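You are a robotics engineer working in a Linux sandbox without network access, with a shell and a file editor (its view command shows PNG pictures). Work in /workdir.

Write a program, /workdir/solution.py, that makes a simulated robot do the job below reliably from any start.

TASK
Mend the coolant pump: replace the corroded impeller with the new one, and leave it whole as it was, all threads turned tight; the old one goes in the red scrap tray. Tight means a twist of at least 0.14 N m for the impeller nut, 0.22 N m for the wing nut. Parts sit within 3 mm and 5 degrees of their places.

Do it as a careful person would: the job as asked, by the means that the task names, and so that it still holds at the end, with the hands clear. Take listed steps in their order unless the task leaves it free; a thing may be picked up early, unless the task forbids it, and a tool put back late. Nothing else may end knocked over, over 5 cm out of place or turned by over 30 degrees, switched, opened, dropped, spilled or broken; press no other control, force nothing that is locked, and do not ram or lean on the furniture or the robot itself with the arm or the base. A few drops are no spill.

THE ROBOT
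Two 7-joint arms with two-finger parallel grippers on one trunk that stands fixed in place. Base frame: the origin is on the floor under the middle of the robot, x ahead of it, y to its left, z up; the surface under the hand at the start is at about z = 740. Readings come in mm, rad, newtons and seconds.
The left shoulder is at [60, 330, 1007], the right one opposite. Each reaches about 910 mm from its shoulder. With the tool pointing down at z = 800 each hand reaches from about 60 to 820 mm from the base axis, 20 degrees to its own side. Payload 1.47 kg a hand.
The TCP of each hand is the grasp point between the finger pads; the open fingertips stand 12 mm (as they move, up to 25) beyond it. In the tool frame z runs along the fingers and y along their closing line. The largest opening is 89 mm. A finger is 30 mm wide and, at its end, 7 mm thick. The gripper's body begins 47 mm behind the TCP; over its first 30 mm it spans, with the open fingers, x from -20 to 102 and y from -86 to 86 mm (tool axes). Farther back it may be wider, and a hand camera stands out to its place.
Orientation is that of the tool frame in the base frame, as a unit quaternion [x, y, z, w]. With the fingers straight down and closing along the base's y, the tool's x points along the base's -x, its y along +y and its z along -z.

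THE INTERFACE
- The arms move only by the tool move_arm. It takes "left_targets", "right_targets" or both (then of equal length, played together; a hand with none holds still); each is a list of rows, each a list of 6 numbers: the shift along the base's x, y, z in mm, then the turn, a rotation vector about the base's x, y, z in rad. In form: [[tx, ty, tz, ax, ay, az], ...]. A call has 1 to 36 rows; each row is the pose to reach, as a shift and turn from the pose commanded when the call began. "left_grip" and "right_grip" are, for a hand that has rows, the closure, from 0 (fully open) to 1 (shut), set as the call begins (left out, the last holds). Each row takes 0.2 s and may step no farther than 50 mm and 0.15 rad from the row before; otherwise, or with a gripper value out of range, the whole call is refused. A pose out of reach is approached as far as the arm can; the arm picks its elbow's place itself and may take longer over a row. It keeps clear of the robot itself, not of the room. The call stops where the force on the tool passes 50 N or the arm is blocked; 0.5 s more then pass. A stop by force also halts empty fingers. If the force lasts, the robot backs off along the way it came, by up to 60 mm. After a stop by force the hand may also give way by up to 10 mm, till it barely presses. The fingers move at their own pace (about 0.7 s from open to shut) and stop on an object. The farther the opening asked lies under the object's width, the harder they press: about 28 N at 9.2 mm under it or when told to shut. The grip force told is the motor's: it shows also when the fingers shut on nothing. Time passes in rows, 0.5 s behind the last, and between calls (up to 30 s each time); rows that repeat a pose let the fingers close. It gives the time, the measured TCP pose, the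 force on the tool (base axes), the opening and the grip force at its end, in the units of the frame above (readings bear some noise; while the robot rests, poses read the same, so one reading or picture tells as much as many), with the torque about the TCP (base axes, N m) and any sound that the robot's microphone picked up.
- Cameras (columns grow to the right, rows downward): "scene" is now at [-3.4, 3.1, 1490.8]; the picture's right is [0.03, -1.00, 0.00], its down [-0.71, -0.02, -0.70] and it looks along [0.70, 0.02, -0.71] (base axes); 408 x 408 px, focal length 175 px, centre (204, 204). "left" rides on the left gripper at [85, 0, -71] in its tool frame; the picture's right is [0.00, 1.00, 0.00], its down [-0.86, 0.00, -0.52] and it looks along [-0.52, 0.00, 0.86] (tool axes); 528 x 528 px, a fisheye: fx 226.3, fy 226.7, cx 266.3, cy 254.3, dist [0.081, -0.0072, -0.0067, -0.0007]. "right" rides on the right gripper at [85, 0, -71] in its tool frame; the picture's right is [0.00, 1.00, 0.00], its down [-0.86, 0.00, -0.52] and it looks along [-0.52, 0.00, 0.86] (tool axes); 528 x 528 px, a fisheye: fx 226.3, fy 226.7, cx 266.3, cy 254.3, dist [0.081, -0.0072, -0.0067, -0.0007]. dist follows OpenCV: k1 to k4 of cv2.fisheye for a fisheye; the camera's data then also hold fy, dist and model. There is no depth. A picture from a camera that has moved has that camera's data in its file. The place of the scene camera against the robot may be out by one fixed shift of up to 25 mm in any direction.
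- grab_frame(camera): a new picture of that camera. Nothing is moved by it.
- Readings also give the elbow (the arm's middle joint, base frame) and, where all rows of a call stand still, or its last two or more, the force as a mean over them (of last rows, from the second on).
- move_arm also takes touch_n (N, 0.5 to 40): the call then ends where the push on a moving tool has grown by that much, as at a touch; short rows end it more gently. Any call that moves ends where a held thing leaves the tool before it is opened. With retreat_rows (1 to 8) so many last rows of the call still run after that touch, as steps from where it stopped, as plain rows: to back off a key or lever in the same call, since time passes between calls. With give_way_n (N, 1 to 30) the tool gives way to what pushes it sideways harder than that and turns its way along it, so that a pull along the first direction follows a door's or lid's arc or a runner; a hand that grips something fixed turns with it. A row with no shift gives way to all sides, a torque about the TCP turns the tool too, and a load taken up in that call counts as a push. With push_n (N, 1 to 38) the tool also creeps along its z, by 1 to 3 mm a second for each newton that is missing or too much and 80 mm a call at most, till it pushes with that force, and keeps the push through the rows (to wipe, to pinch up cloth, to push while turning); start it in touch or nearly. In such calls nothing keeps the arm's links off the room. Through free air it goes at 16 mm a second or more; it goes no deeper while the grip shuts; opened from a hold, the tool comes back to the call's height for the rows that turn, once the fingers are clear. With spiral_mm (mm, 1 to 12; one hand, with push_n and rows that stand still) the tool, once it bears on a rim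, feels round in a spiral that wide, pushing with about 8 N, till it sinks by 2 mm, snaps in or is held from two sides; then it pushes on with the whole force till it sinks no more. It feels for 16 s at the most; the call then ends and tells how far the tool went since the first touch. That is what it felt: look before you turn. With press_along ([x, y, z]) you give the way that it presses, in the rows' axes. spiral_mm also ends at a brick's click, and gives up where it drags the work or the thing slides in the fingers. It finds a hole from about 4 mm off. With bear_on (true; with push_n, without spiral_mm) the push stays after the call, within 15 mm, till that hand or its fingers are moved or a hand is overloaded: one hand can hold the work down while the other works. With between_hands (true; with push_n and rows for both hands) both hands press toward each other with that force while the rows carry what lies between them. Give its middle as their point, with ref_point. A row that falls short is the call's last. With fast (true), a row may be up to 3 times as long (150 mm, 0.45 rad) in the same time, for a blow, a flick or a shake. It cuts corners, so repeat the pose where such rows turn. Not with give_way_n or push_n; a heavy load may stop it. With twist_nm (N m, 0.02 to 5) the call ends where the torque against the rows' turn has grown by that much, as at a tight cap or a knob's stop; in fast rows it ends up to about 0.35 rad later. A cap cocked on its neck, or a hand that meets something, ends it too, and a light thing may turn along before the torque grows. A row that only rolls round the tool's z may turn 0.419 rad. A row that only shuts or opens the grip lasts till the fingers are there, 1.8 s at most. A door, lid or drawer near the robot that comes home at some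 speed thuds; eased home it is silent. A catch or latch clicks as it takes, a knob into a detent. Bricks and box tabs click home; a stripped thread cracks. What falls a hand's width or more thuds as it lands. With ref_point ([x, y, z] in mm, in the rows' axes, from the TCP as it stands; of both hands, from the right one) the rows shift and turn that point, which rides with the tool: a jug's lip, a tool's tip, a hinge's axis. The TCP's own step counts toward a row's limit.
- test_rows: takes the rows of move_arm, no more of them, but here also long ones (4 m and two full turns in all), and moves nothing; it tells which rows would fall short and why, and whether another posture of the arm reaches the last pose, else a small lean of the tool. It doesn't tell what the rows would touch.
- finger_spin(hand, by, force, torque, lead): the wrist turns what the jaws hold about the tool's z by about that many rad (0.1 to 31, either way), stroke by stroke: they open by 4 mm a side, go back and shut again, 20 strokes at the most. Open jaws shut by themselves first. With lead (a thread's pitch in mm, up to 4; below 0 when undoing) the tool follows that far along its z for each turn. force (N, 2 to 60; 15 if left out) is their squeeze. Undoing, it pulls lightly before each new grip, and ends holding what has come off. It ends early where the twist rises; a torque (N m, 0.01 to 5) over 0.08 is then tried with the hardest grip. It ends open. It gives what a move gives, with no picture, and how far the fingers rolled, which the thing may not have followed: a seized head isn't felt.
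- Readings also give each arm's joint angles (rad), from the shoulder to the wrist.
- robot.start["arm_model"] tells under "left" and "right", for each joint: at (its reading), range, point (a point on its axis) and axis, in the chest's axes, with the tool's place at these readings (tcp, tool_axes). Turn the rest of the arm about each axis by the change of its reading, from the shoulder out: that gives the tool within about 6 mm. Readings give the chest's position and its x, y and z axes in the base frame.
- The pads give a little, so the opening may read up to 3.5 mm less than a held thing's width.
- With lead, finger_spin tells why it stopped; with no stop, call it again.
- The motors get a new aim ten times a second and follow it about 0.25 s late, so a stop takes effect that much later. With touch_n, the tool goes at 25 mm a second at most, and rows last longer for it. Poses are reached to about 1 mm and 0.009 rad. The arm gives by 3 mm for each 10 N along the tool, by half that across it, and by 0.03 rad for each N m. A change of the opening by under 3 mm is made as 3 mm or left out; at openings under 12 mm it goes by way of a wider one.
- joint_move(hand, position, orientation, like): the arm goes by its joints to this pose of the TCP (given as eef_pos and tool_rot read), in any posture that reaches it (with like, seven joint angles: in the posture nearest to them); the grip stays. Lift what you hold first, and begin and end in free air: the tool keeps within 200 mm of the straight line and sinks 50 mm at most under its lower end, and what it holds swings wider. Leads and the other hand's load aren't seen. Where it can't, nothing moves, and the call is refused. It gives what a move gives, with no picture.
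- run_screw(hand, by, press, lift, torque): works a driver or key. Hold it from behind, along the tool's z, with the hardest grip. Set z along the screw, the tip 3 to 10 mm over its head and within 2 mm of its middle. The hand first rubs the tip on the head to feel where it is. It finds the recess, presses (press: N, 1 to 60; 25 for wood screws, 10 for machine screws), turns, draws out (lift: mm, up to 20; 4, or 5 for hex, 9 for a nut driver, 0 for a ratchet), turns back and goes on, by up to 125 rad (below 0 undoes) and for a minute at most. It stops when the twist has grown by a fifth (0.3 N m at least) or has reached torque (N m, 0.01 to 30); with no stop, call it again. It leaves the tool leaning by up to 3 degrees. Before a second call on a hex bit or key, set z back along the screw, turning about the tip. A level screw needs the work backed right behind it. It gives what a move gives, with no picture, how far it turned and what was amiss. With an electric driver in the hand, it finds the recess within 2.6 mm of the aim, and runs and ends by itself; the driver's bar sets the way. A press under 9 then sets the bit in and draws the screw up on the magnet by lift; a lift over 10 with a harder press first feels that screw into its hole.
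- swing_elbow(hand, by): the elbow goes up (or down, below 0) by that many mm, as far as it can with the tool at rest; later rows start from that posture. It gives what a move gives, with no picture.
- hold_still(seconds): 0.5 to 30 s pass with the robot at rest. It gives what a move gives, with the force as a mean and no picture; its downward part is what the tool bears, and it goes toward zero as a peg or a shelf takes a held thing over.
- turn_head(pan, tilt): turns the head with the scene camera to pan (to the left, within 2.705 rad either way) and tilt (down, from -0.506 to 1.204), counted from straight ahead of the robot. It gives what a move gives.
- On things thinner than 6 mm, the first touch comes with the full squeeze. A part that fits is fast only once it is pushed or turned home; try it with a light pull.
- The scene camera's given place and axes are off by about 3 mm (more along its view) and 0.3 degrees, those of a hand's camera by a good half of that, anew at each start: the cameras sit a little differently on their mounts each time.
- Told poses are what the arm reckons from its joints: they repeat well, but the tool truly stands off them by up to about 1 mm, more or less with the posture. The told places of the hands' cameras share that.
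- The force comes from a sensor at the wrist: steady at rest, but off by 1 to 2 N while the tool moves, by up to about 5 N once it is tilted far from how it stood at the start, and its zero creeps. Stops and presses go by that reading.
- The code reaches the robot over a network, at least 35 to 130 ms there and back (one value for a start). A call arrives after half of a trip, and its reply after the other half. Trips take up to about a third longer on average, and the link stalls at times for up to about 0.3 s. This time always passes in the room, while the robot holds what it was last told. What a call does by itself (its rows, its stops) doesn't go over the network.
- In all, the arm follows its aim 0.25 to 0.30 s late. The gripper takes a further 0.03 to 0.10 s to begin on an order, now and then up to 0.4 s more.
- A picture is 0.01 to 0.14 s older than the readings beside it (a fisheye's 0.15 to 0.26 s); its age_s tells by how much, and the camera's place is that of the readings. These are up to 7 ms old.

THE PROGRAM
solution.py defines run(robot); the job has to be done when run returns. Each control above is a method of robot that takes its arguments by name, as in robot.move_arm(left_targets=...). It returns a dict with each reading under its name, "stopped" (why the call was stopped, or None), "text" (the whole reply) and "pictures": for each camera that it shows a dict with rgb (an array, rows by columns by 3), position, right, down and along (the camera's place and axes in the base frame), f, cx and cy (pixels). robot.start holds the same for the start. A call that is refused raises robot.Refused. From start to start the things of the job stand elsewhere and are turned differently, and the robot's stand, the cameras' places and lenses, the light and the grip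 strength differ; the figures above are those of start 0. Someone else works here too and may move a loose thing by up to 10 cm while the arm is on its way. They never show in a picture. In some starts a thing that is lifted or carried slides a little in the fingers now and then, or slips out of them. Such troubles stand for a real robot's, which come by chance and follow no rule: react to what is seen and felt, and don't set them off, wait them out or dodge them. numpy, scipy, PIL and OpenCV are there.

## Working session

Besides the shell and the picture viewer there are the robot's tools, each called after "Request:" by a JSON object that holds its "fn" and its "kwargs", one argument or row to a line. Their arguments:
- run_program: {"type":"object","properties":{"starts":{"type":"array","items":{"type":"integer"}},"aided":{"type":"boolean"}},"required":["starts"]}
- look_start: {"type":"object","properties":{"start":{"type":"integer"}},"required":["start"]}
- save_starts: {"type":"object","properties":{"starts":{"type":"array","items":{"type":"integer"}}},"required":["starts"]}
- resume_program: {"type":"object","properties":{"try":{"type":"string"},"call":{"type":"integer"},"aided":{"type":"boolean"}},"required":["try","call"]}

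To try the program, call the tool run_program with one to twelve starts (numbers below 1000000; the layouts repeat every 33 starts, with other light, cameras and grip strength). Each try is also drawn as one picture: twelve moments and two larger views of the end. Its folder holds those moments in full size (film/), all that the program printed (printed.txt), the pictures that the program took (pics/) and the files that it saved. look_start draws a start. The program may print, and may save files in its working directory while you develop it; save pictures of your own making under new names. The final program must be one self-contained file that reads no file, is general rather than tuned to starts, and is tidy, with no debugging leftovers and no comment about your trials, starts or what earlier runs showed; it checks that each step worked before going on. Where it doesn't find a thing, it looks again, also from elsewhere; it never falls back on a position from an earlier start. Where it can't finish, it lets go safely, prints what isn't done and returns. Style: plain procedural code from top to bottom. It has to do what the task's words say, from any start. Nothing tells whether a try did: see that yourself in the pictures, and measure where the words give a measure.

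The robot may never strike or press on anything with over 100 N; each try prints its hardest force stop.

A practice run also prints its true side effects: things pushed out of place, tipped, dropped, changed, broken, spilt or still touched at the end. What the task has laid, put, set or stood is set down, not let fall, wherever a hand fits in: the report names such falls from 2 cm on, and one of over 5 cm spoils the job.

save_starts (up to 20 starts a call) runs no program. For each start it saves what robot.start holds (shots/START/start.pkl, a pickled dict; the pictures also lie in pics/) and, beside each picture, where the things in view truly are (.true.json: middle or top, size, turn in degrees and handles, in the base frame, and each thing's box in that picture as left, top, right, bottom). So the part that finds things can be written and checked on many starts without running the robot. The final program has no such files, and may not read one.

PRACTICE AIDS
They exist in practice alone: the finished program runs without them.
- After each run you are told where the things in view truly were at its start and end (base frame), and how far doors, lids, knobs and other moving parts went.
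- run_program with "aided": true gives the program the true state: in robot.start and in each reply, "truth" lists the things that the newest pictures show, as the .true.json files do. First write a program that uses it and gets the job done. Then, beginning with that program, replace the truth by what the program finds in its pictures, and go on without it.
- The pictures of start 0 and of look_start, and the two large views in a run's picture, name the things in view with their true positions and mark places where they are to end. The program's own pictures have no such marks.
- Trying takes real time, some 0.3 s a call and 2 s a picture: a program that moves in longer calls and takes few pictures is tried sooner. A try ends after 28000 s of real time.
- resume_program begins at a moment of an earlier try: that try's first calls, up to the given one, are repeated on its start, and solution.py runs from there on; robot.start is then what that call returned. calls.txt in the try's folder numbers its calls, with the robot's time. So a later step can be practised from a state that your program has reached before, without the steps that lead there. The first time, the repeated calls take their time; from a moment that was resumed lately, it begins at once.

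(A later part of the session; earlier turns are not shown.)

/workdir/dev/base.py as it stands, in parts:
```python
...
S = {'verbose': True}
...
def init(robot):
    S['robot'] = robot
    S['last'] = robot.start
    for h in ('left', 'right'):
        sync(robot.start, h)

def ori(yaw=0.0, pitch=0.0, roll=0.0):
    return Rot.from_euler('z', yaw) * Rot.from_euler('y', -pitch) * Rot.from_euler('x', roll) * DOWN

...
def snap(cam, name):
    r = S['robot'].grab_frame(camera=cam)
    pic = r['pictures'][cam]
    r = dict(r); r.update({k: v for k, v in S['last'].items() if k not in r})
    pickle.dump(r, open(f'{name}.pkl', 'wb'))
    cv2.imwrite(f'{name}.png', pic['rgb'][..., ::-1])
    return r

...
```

```bash
cd /workdir && ls && ls dev runs && cat dev/base.py
```

```text
dev
pics
runs
shots
solution.py
start0
tmp
dev:
base.py
e1.py
e10.py
e11.py
e2.py
e3.py
e4.py
e5.py
e6.py
e7.py
e8.py
e9.py
mont.py

runs:
002_start1
004_start1
005_start2
006_start2
007_start2
008_start2
008_start3
009_start2
010_start2
011_start2
012_start2
013_start2
014_start2
015_start2
016_start2
017_start2
018_start1
018_start14
018_start19
018_start37
018_start44
018_start60
018_start7
018_start75
import numpy as np, cv2, pickle, time
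from scipy.spatial.transform import Rotation as Rot

DOWN = Rot.from_quat([0, 1, 0, 0])
S = {'verbose': True}
PI = np.pi

def init(robot):
    S['robot'] = robot
    S['last'] = robot.start
    for h in ('left', 'right'):
        sync(robot.start, h)

def ori(yaw=0.0, pitch=0.0, roll=0.0):
    return Rot.from_euler('z', yaw) * Rot.from_euler('y', -pitch) * Rot.from_euler('x', roll) * DOWN

def yaw_of(R):
    m = R.as_matrix()
    return np.arctan2(-m[0, 1], m[1, 1])

def show(r, h, tag=''):
    R = Rot.from_quat(r[h + '_tool_rot'])
    z = R.as_matrix()[:, 2]
    f = lambda v: ' '.join('%.1f' % x for x in v)
    print('%s t%.0f p(%s) yaw%.3f lean%.3f F(%s) M(%.2f %.2f %.2f) gap%.1f/%.0f j7%.2f %s' % (tag, r['clock'], f(r[h + '_eef_pos']), yaw_of(R), np.hypot(*z[:2]), f(r[h + '_ft_force']), *r[h + '_moment'], r[h + '_finger_gap'], r[h + '_finger_force'], r[h+'_joint angles'][6], (r['stopped'] or '')[:110]))
    extra = [l for l in r['text'].split('\n') if not l.startswith(('clock', 'left_', 'right_', 'chest', 'head', 'stop')) and 'joints allow' not in l]
    if extra: print('    ', extra)

def sync(r, h):
    S[h] = [np.array(r[h + '_eef_pos'], float), Rot.from_quat(r[h + '_tool_rot'])]

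def pos(h): return np.array(S['last'][h + '_eef_pos'], float)

def play(h, rows, grip=None, tag=None, **kw):
    p0, R0 = S[h]
    rows = np.array(rows, float)
    a = {h + '_targets': rows.tolist()}
    if grip is not None: a[h + '_grip'] = grip
    r = S['robot'].move_arm(**a, **kw)
    S['last'] = r
    S[h] = [p0 + rows[-1, :3], Rot.from_rotvec(rows[-1, 3:]) * R0]
    if r['stopped']:
        d = rows[-1, :3]
        if np.linalg.norm(d) > 1e-6 and 'touch_n' in kw:
            S[h][0] = p0 + d * np.dot(pos(h) - p0, d) / np.dot(d, d)
        else:
            S[h][0] = pos(h)
        if np.linalg.norm(rows[-1, 3:]) > 1e-6:
            S[h][1] = ori(yaw_of(Rot.from_quat(r[h + '_tool_rot'])))
    if 'push_n' in kw:
        S[h][0][2] = pos(h)[2]
    if 'spiral_mm' in kw:
        S[h][0] = pos(h)
    if tag or r['stopped'] or 'reach' in r['text']: show(r, h, tag or 'go')
    if r['stopped'] and ('limit' in r['stopped'] or 'left the tool' in r['stopped']): raise SystemExit('abort')
    return r

def go(h, p=None, yaw=None, R=None, grip=None, step=40.0, astep=0.14, tail=0, tag=None, **kw):
    p0, R0 = S[h]
    p = p0 if p is None else np.array(p, float)
    if yaw is not None:
        cur = yaw_of(R0)
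        mid = -2.4 if h == 'right' else 2.4
        cur = (cur - mid + PI) % (2 * PI) - PI + mid
        if abs(yaw - cur) > 0.3:
            roll(h, yaw - cur)
            p0, R0 = S[h]
        R = ori(yaw)
    R = R0 if R is None else R
    d = p - p0
    rv = (R * R0.inv()).as_rotvec()
    n = max(1, int(np.ceil(np.linalg.norm(d) / step)), int(np.ceil(np.linalg.norm(rv) / astep)))
    n = min(n, 36 - tail)
    rows = [list(d * k / n) + list(rv * k / n) for k in range(1, n + 1)]
    return play(h, rows + [rows[-1]] * tail, grip, tag, **kw)

def roll(h, ang, shift=(0, 0, 0), grip=None, astep=0.41, tail=0, wait=0, tag=None, **kw):
    n = max(1, int(np.ceil(abs(ang) / astep)))
    shift = np.array(shift, float)
    rows = [list(shift * k / n) + [0, 0, ang * k / n] for k in range(1, n + 1)]
    return play(h, [[0.0] * 6] * wait + rows + [rows[-1]] * tail, grip, tag, **kw)

def snap(cam, name):
    r = S['robot'].grab_frame(camera=cam)
    pic = r['pictures'][cam]
    r = dict(r); r.update({k: v for k, v in S['last'].items() if k not in r})
    pickle.dump(r, open(f'{name}.pkl', 'wb'))
    cv2.imwrite(f'{name}.png', pic['rgb'][..., ::-1])
    return r

def truth(name, r=None):
    r = r or S['robot'].start
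    return [t for t in r['truth'] if t['name'] == name]

def pt(r, name, near=None):
    for t in r.get('truth', []):
        if name in t['name'] and (near is None or np.hypot(*(np.array(t.get('centre', t.get('top')))[:2] - near[:2])) < 40):
            print('   T', t['name'], t.get('centre'), t.get('yaw'), t.get('tilt'), t.get('foot_top_z'))

def unscrew(h, xy, z, yaw0, opening, name):
    lo = -1.5 * PI if h == 'right' else 0.5 * PI
    go(h, [*xy, 890], yaw0, grip=opening)
    go(h, [*xy, z], step=20)
    xy = np.array(xy, float)
    ang = lo + PI - yaw0
    for k in range(30):
        go(h, grip=1.0)
        p0 = pos(h)
        r = roll(h, ang, [0, 0, 1.25 * ang / 2 / PI + 2.5], tail=1, tag='undo%d' % k)
        z += 1.25 * ang / 2 / PI
        if r[h + '_ft_force'][2] > -2.5: break
        if ang > 3:
            c = (p0 + pos(h))[:2] / 2
            xy = 0.5 * xy + 0.5 * c
        roll(h, -PI, np.array([*xy, z]) - S[h][0], grip=opening, wait=1)
        ang = PI
    pt(r, name, xy)
    print('centre', xy, 'z', z)
    r = go(h, S[h][0] + [0, 0, 12], step=3, touch_n=5, tag='lift')
    go(h, [*xy, 895])
    return xy

def set_down(h, xy, z, opening, yaw=None):
    go(h, [*xy, 895], yaw)
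    go(h, [*xy, z + 8])
    go(h, [*xy, z - 10], step=2, touch_n=2)
    go(h, grip=opening)
    go(h, [*xy, 800])

def screw_probe(h, c, zhover, opening, name, top):
    go(h, [*c, zhover], -PI/2)
    r = go(h, [*c, zhover - 14], step=1.5, touch_n=4, tag='place'); pt(r, name, c)
    z = pos(h)[2]
    for k in range(20):
        r = roll(h, -PI, np.array([*c, z - 0.625 - (1.0 if k < 2 else 0)]) - S[h][0], astep=0.3, tag='in%d' % k, twist_nm=0.08)
        if k < 3 or r['stopped']: pt(r, name, c)
        if r['stopped']: break
        z -= 0.625
        if k == 0:
            go(h, [*c, z + 2], tag='pull'); go(h, [*c, z])
        roll(h, PI, np.array([*c, z]) - S[h][0], grip=opening, wait=1)
        go(h, grip=1.0)
    y = yaw_of(S[h][1])
    if not (-2.5 < y < 0):
        roll(h, PI, grip=opening, wait=1)
        go(h, grip=1.0)
    for k in range(top):
        r = roll(h, -0.05 if k < 10 else -0.1, tag='tight'); pt(r, name, c)
```

```bash
cd /workdir && cat dev/e11.py && cat dev/mont.py && ls runs/018_start1 && cat shots/0/pics/*scene*.true.json | head -c 5000
```

```text
def run(robot):
    init(robot)
    c = np.array(truth('pump cover')[0]['centre'])[:2]
    h, o, s = ('right', 'left', -1) if c[1] <= 0 else ('left', 'right', 1)
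    go(o, [330, -s * 380, 1020], R=ori(-s * 0.3))
    go(h, [*c, 960], R=ori(s * 0.3))
    for k, (yw, z, d) in enumerate([(0.2, 895, 30), (PI / 2, 895, 0), (PI, 895, 0), (1.5 * PI, 895, 30)]):
        go(h, [c[0], c[1], z], s * yw, tail=2); snap(h, 'cal%d' % k)
    go(h, [*c, 895], s * PI, grip=0.4)
    go(h, [*c, 857], step=20)
    r = go(h, grip=1.0)
    M = []
    for k in range(8):
        r = roll(h, -0.04); M.append(r[h + '_moment'][2])
    print('GRIP', r[h + '_finger_force'], r[h + '_finger_gap'], M, r[h + '_joint angles'], r[h + '_elbow'])
    go(h, grip=0.45)
    go(h, [*c, 895])
    w = c + [0, s * 60]
    go(h, [*w, 885], s * PI / 2, grip=0.45); snap(h, 'wing0')
    go(h, [*w, 853], step=20)
    go(h, grip=1.0); snap(h, 'wing1')
    M = []
    for k in range(12):
        r = roll(h, -0.06); M.append(r[h + '_moment'][2])
        if M[-1] > 0.6: break
    print('WING', r[h + '_finger_force'], r[h + '_finger_gap'], M, r['text'].count('sound'))
    pt(r, 'wing', w)
    go(h, grip=0.45)
    go(h, [*w, 900])
import sys, cv2, numpy as np
# usage: mont.py dir cols scale crop(y0,y1,x0,x1) names...
d, cols, sc, crop = sys.argv[1], int(sys.argv[2]), float(sys.argv[3]), [int(x) for x in sys.argv[4].split(',')]
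ims = []
for n in sys.argv[5:]:
    im = cv2.imread(f'{d}/{n}.png')[crop[0]:crop[1], crop[2]:crop[3]]
    im = cv2.resize(im, None, fx=sc, fy=sc, interpolation=cv2.INTER_CUBIC)
    cv2.putText(im, n, (4, 14), 0, 0.5, (0, 255, 0), 1)
    ims.append(im)
while len(ims) % cols: ims.append(np.zeros_like(ims[0]))
cv2.imwrite('/workdir/tmp/m.png', np.vstack([np.hstack(ims[i:i+cols]) for i in range(0, len(ims), cols)]))
cal0.pkl
cal0.png
cal1.pkl
cal1.png
cal2.pkl
cal2.png
cal3.pkl
cal3.png
calls.txt
film
film.png
pics
printed.txt
solution.py
wing0.pkl
wing0.png
wing1.pkl
wing1.png
{"time_s": 0.0, "things": [{"name": "new impeller", "centre": [598.0, -156.0, 753.0], "size": [57.0, 57.0, 25.0], "yaw": -14.0, "tilt": 0, "foot_top_z": [740.0, 765.0], "box": [230, 220, 241, 230]}, {"name": "pump cover", "centre": [685.0, -100.0, 837.0], "size": [146.0, 82.0, 36.0], "yaw": -90.0, "tilt": 0, "foot_top_z": [819.0, 855.0], "box": [211, 196, 239, 209]}, {"name": "wing nut", "centre": [685.0, -40.0, 836.0], "size": [36.0, 16.0, 20.0], "yaw": -90.0, "tilt": 0, "foot_top_z": [826.0, 846.0]}, {"name": "wing nut", "centre": [685.0, -160.0, 836.0], "size": [36.0, 16.0, 20.0], "yaw": -90.0, "tilt": 0, "foot_top_z": [826.0, 846.0]}, {"name": "red scrap tray", "top": [676.0, 54.0, 744.0], "size": [120.0, 100.0], "yaw": -49.0}]}
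```

View /workdir/start0/pics/000_scene.png

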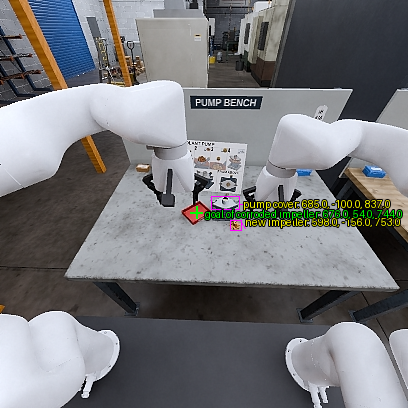

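View /workdir/runs/018_start1/cal1.png

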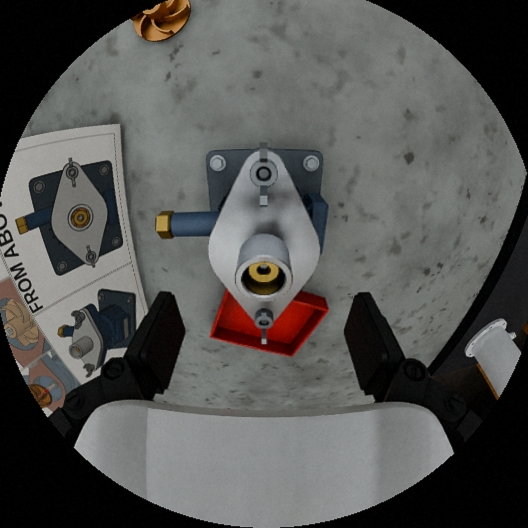

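```bash
cd /workdir && python3 -c "
import json,glob
for s in range(33):
    t={}
    for f in glob.glob(f'shots/{s}/pics/*.true.json'):
        for x in json.load(open(f))['things']:
            t[x['name']]=x
    c=t['pump cover']['centre']; n=t.get('new impeller',{}).get('centre'); tr=t.get('red scrap tray',{})
    print(s,c[:2],n and n[:2],tr.get('top'),tr.get('yaw'), [k for k in t if k not in ('pump cover','new impeller','red scrap tray','wing nut')])
"

```

```text
0 [685.0, -100.0] [598.0, -156.0] [676.0, 54.0, 744.0] -49.0 []
1 [585.0, 50.0] [680.0, -156.0] [583.0, 196.0, 744.0] 159.0 ['impeller nut', 'scrap tray']
2 [585.0, -100.0] [632.0, -209.0] [565.0, 54.0, 744.0] -50.0 ['scrap tray']
3 [635.0, 0.0] [652.0, -196.0] [603.0, 155.0, 744.0] 70.0 ['scrap tray']
4 [585.0, -50.0] [747.0, -66.0] [670.0, 180.0, 744.0] -90.0 ['scrap tray']
5 [585.0, -50.0] [659.0, -214.0] [670.0, 180.0, 744.0] -90.0 ['impeller nut']
6 [635.0, -50.0] [728.0, -168.0] [720.0, 180.0, 744.0] -90.0 ['scrap tray']
7 [685.0, -50.0] [696.0, -188.0] [724.0, 101.0, 744.0] 53.0 []
8 [585.0, -50.0] [642.0, -200.0] [579.0, 109.0, 744.0] -165.0 ['impeller nut', 'scrap tray']
9 [585.0, 0.0] [508.0, 96.0] [722.0, -81.0, 744.0] -91.0 []
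10 [635.0, 0.0] [711.0, -213.0] [720.0, 230.0, 744.0] -90.0 ['scrap tray']
11 [585.0, 50.0] [743.0, -124.0] [670.0, 280.0, 744.0] -90.0 ['impeller nut']
12 [585.0, 50.0] [600.0, -214.0] [670.0, 280.0, 744.0] -90.0 ['impeller nut', 'scrap tray']
13 [635.0, -100.0] [783.0, -113.0] [609.0, 26.0, 744.0] -171.0 ['scrap tray']
14 [585.0, 100.0] [498.0, 170.0] [670.0, 330.0, 744.0] -90.0 ['scrap tray']
15 [635.0, 0.0] [770.0, -75.0] [720.0, 230.0, 744.0] -90.0 ['scrap tray']
16 [585.0, -50.0] [535.0, 74.0] [670.0, 180.0, 744.0] -90.0 []
17 [585.0, -50.0] [619.0, -196.0] [670.0, 180.0, 744.0] -90.0 ['impeller nut', 'scrap tray']
18 [585.0, 0.0] [631.0, -119.0] [670.0, 230.0, 744.0] -90.0 []
19 [685.0, 50.0] [515.0, 45.0] [770.0, 280.0, 744.0] -90.0 []
20 [585.0, 100.0] [468.0, 1.0] [670.0, 330.0, 744.0] -90.0 []
21 [635.0, 0.0] [725.0, -239.0] [720.0, 230.0, 744.0] -90.0 []
22 [635.0, -50.0] [557.0, -139.0] [605.0, 104.0, 744.0] 65.0 ['scrap tray']
23 [585.0, -50.0] [448.0, -62.0] [616.0, 94.0, 744.0] -178.0 ['impeller nut', 'scrap tray']
24 [635.0, 50.0] [614.0, -97.0] [720.0, 280.0, 744.0] -90.0 []
25 [635.0, 100.0] [610.0, 201.0] [720.0, 330.0, 744.0] -90.0 []
26 [635.0, -100.0] [737.0, -19.0] [720.0, 130.0, 744.0] -90.0 []
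27 [635.0, 100.0] [625.0, -176.0] [625.0, 250.0, 744.0] -4.0 ['scrap tray']
28 [585.0, -50.0] [674.0, 0.0] [670.0, 180.0, 744.0] -90.0 []
29 [585.0, 100.0] [670.0, -5.0] [670.0, 330.0, 744.0] -90.0 ['impeller nut', 'scrap tray']
30 [585.0, 50.0] [677.0, 103.0] [670.0, 280.0, 744.0] -90.0 []
31 [635.0, 50.0] [745.0, -231.0] [720.0, 280.0, 744.0] -90.0 []
32 [585.0, 0.0] [560.0, -133.0] [559.0, 150.0, 744.0] 91.0 ['scrap tray']
```

```bash
cd /workdir && python3 dev/mont.py runs/009_start2 3 0.9 0,528,0,528 held_wing wing_on_table cover_nonuts cover_grip cover_held cover_table open1 held_nut nut_table && cp tmp/m.png tmp/m1.png && python3 dev/mont.py runs/013_start2 3 0.9 0,528,0,528 old_held old_tray old_tray2 empty1 empty2 new2 new_grip new_held new_over && cp tmp/m.png tmp/m2.png
```

```text
(no output)
```

View /workdir/tmp/m1.png

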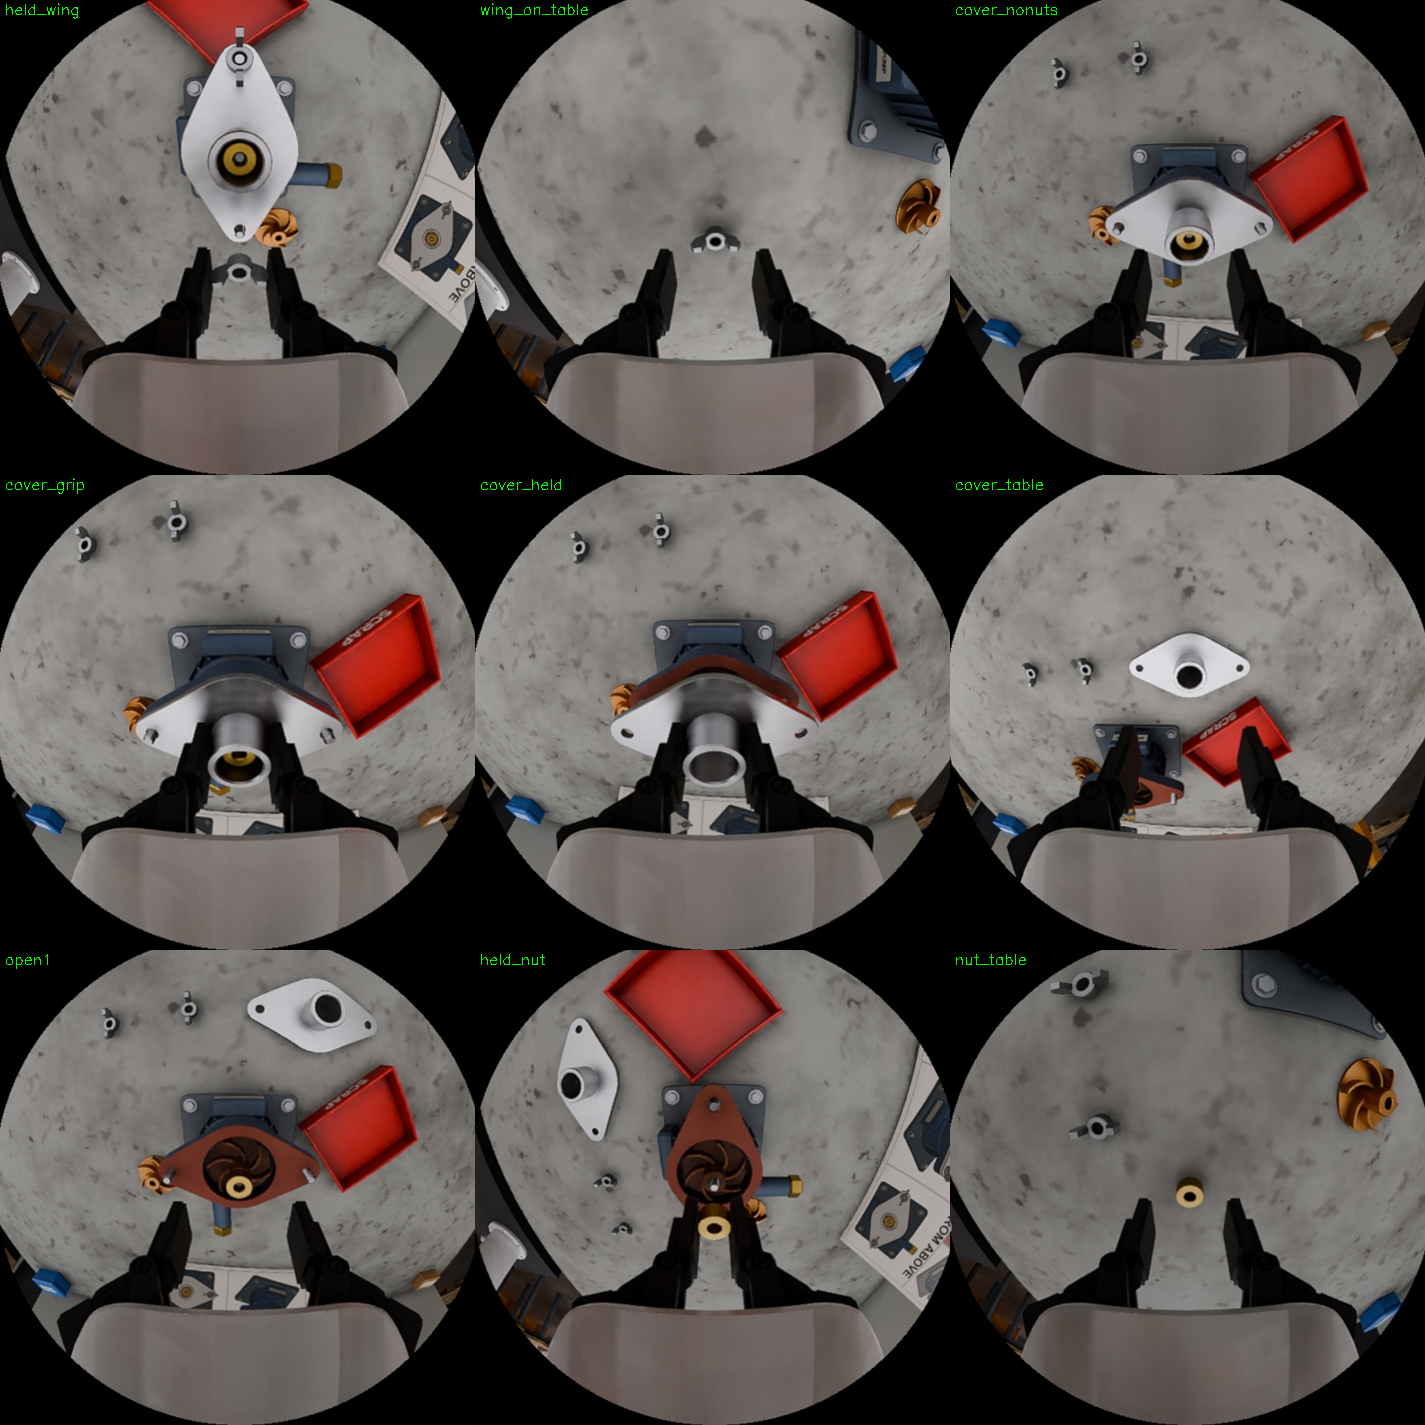

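View /workdir/tmp/m2.png

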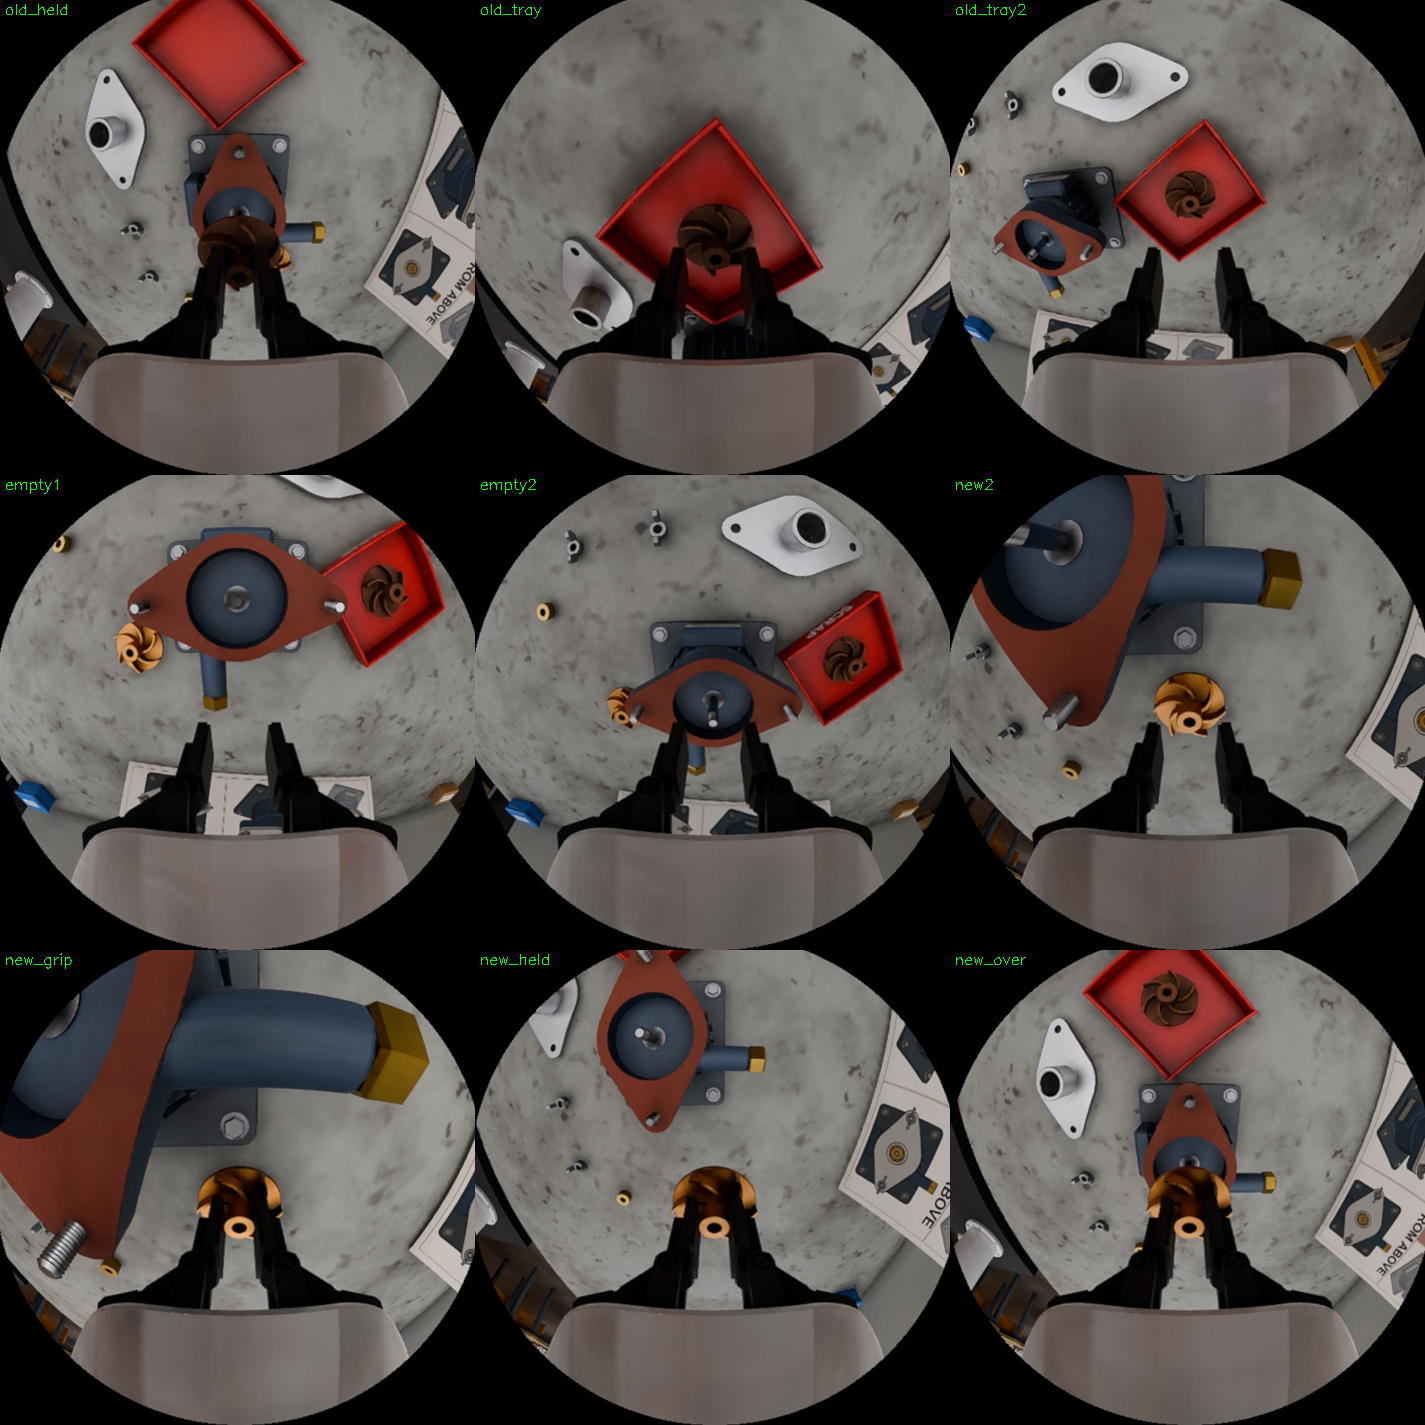

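```bash
cd /workdir && ls runs/018_start1/pics runs/018_start1/film && python3 -c "
import pickle,numpy as np
s=pickle.load(open('shots/0/start.pkl','rb'))
print(s.keys())
for h in ('left','right'):
    m=s['arm_model'][h]
    print(h, m if not isinstance(m,dict) else {k:v for k,v in m.items()})
" && cat runs/018_start1/pics/$(ls runs/018_start1/pics | grep json | tail -1)
```

```text
runs/018_start1/film:
00_0s.png
01_6s.png
02_11s.png
03_11s.png
04_17s.png
05_22s.png
06_28s.png
07_34s.png
08_39s.png
09_39s.png
10_44s.png
11_47s.png

runs/018_start1/pics:
000_left.json
000_left.png
000_right.json
000_right.png
000_scene.json
000_scene.png
005_left.json
005_left.png
008_left.json
008_left.png
012_left.json
012_left.png
015_left.json
015_left.png
035_left.json
035_left.png
039_left.json
039_left.png
dict_keys(['stopped', 'text', 'clock', 'left_eef_pos', 'left_tool_rot', 'left_ft_force', 'left_moment', 'left_finger_gap', 'left_finger_force', 'left_joint angles', 'left_elbow', 'right_eef_pos', 'right_tool_rot', 'right_ft_force', 'right_moment', 'right_finger_gap', 'right_finger_force', 'right_joint angles', 'right_elbow', 'chest position', 'chest axes', 'head pan, tilt', 'pictures', 'arm_model'])
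left {'at': [0.80739, -0.20752, -0.12514, 1.77919, -0.02583, 1.56853, -2.45638], 'range': [[-3.05433, 3.05433], [-2.02458, 2.05949], [-3.05433, 3.05433], [-0.05236, 3.15905], [-3.05433, 3.05433], [-1.65806, 3.10669], [-3.05433, 3.05433]], 'point': [[60.0, 330.0, 0.0], [60.0, 330.0, 0.0], [18.3, 373.6, 286.7], [58.2, 341.3, 297.4], [324.9, 126.0, 374.1], [324.9, 126.0, 374.1], [383.7, 78.0, 277.1]], 'axis': [[0.0, 0.0, -1.0], [0.7225, 0.6913, 0.0], [0.1424, -0.1489, -0.9785], [0.6324, 0.7742, -0.0257], [-0.7744, 0.6327, 0.0025], [0.6327, 0.7744, 0.0001], [0.0001, -0.0002, 1.0]], 'slides': [False, False, False, False, False, False, False], 'tcp': [383.7, 78.0, 127.3], 'tool_axes': [[-1.0, -0.0002, 0.0001], [-0.0002, 1.0, 0.0002], [-0.0001, 0.0002, -1.0]]}
right {'at': [1.40796, -0.54367, -0.81071, 2.06961, -0.38642, 1.47288, -2.4274], 'range': [[-3.05433, 3.05433], [-2.02458, 2.05949], [-3.05433, 3.05433], [-0.05236, 3.15905], [-3.05433, 3.05433], [-1.65806, 3.10669], [-3.05433, 3.05433]], 'point': [[60.0, -330.0, 0.0], [60.0, -330.0, 0.0], [35.4, -479.6, 250.7], [78.0, -455.2, 269.5], [359.9, -249.4, 307.9], [359.9, -249.4, 307.9], [417.5, -199.6, 211.0]], 'axis': [[0.0, 0.0, 1.0], [-0.9868, 0.1622, 0.0], [-0.0839, -0.5105, 0.8558], [-0.5793, 0.7237, 0.3749], [0.7521, 0.652, -0.0964], [-0.655, 0.7556, -0.0001], [0.001, 0.0008, -1.0]], 'slides': [False, False, False, False, False, False, False], 'tcp': [417.6, -199.5, 61.2], 'tool_axes': [[-1.0, 0.0, -0.001], [0.0, 1.0, 0.0008], [0.001, 0.0008, -1.0]]}
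{"position": [585.5, 24.7, 923.4], "right": [-1.0, -0.0039, -0.001], "down": [-0.0038, 0.8573, 0.5148], "along": [-0.0012, 0.5148, -0.8573], "f": 226.3, "cx": 266.3, "cy": 254.3, "fy": 226.7, "dist": [0.081, -0.0072, -0.0067, -0.0007], "model": "fisheye", "age_s": 0.207}
```

View /workdir/runs/018_start7/film.png

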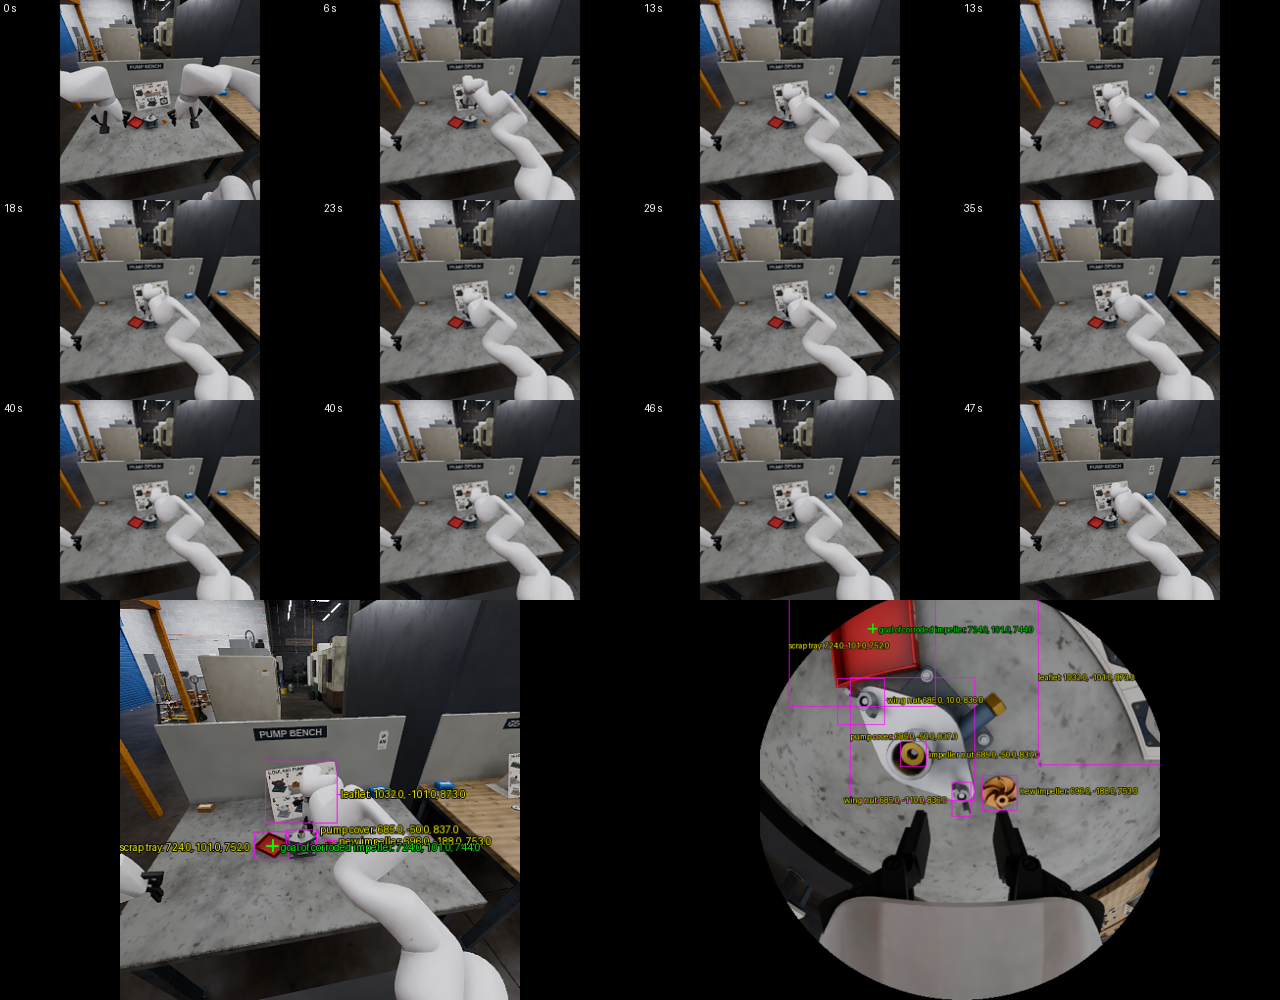

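```bash
cd /workdir && cat > dev/e12.py <<'EOF'
def run(robot):
    init(robot)
    rows = {}
    for h, y in (('left', 150), ('right', -150)):
        d = np.array([560, y, 1070]) - S[h][0]
        rv = (ori(0) * S[h][1].inv()).as_rotvec()
        rows[h + '_targets'] = [list(d * k / 10) + list(rv * k / 10) for k in list(range(1, 11)) + [10, 10]]
    r = robot.move_arm(**rows)
    S['last'] = r
    for h in ('left', 'right'):
        print(h, robot.start[h + '_eef_pos'], r[h + '_eef_pos'], r[h + '_joint angles'][6], r['stopped'])
    snap('left', 'svl'); snap('right', 'svr'); snap('scene', 'svs')
EOF
cat dev/base.py dev/e12.py > solution.py
```

```text
(no output)
```

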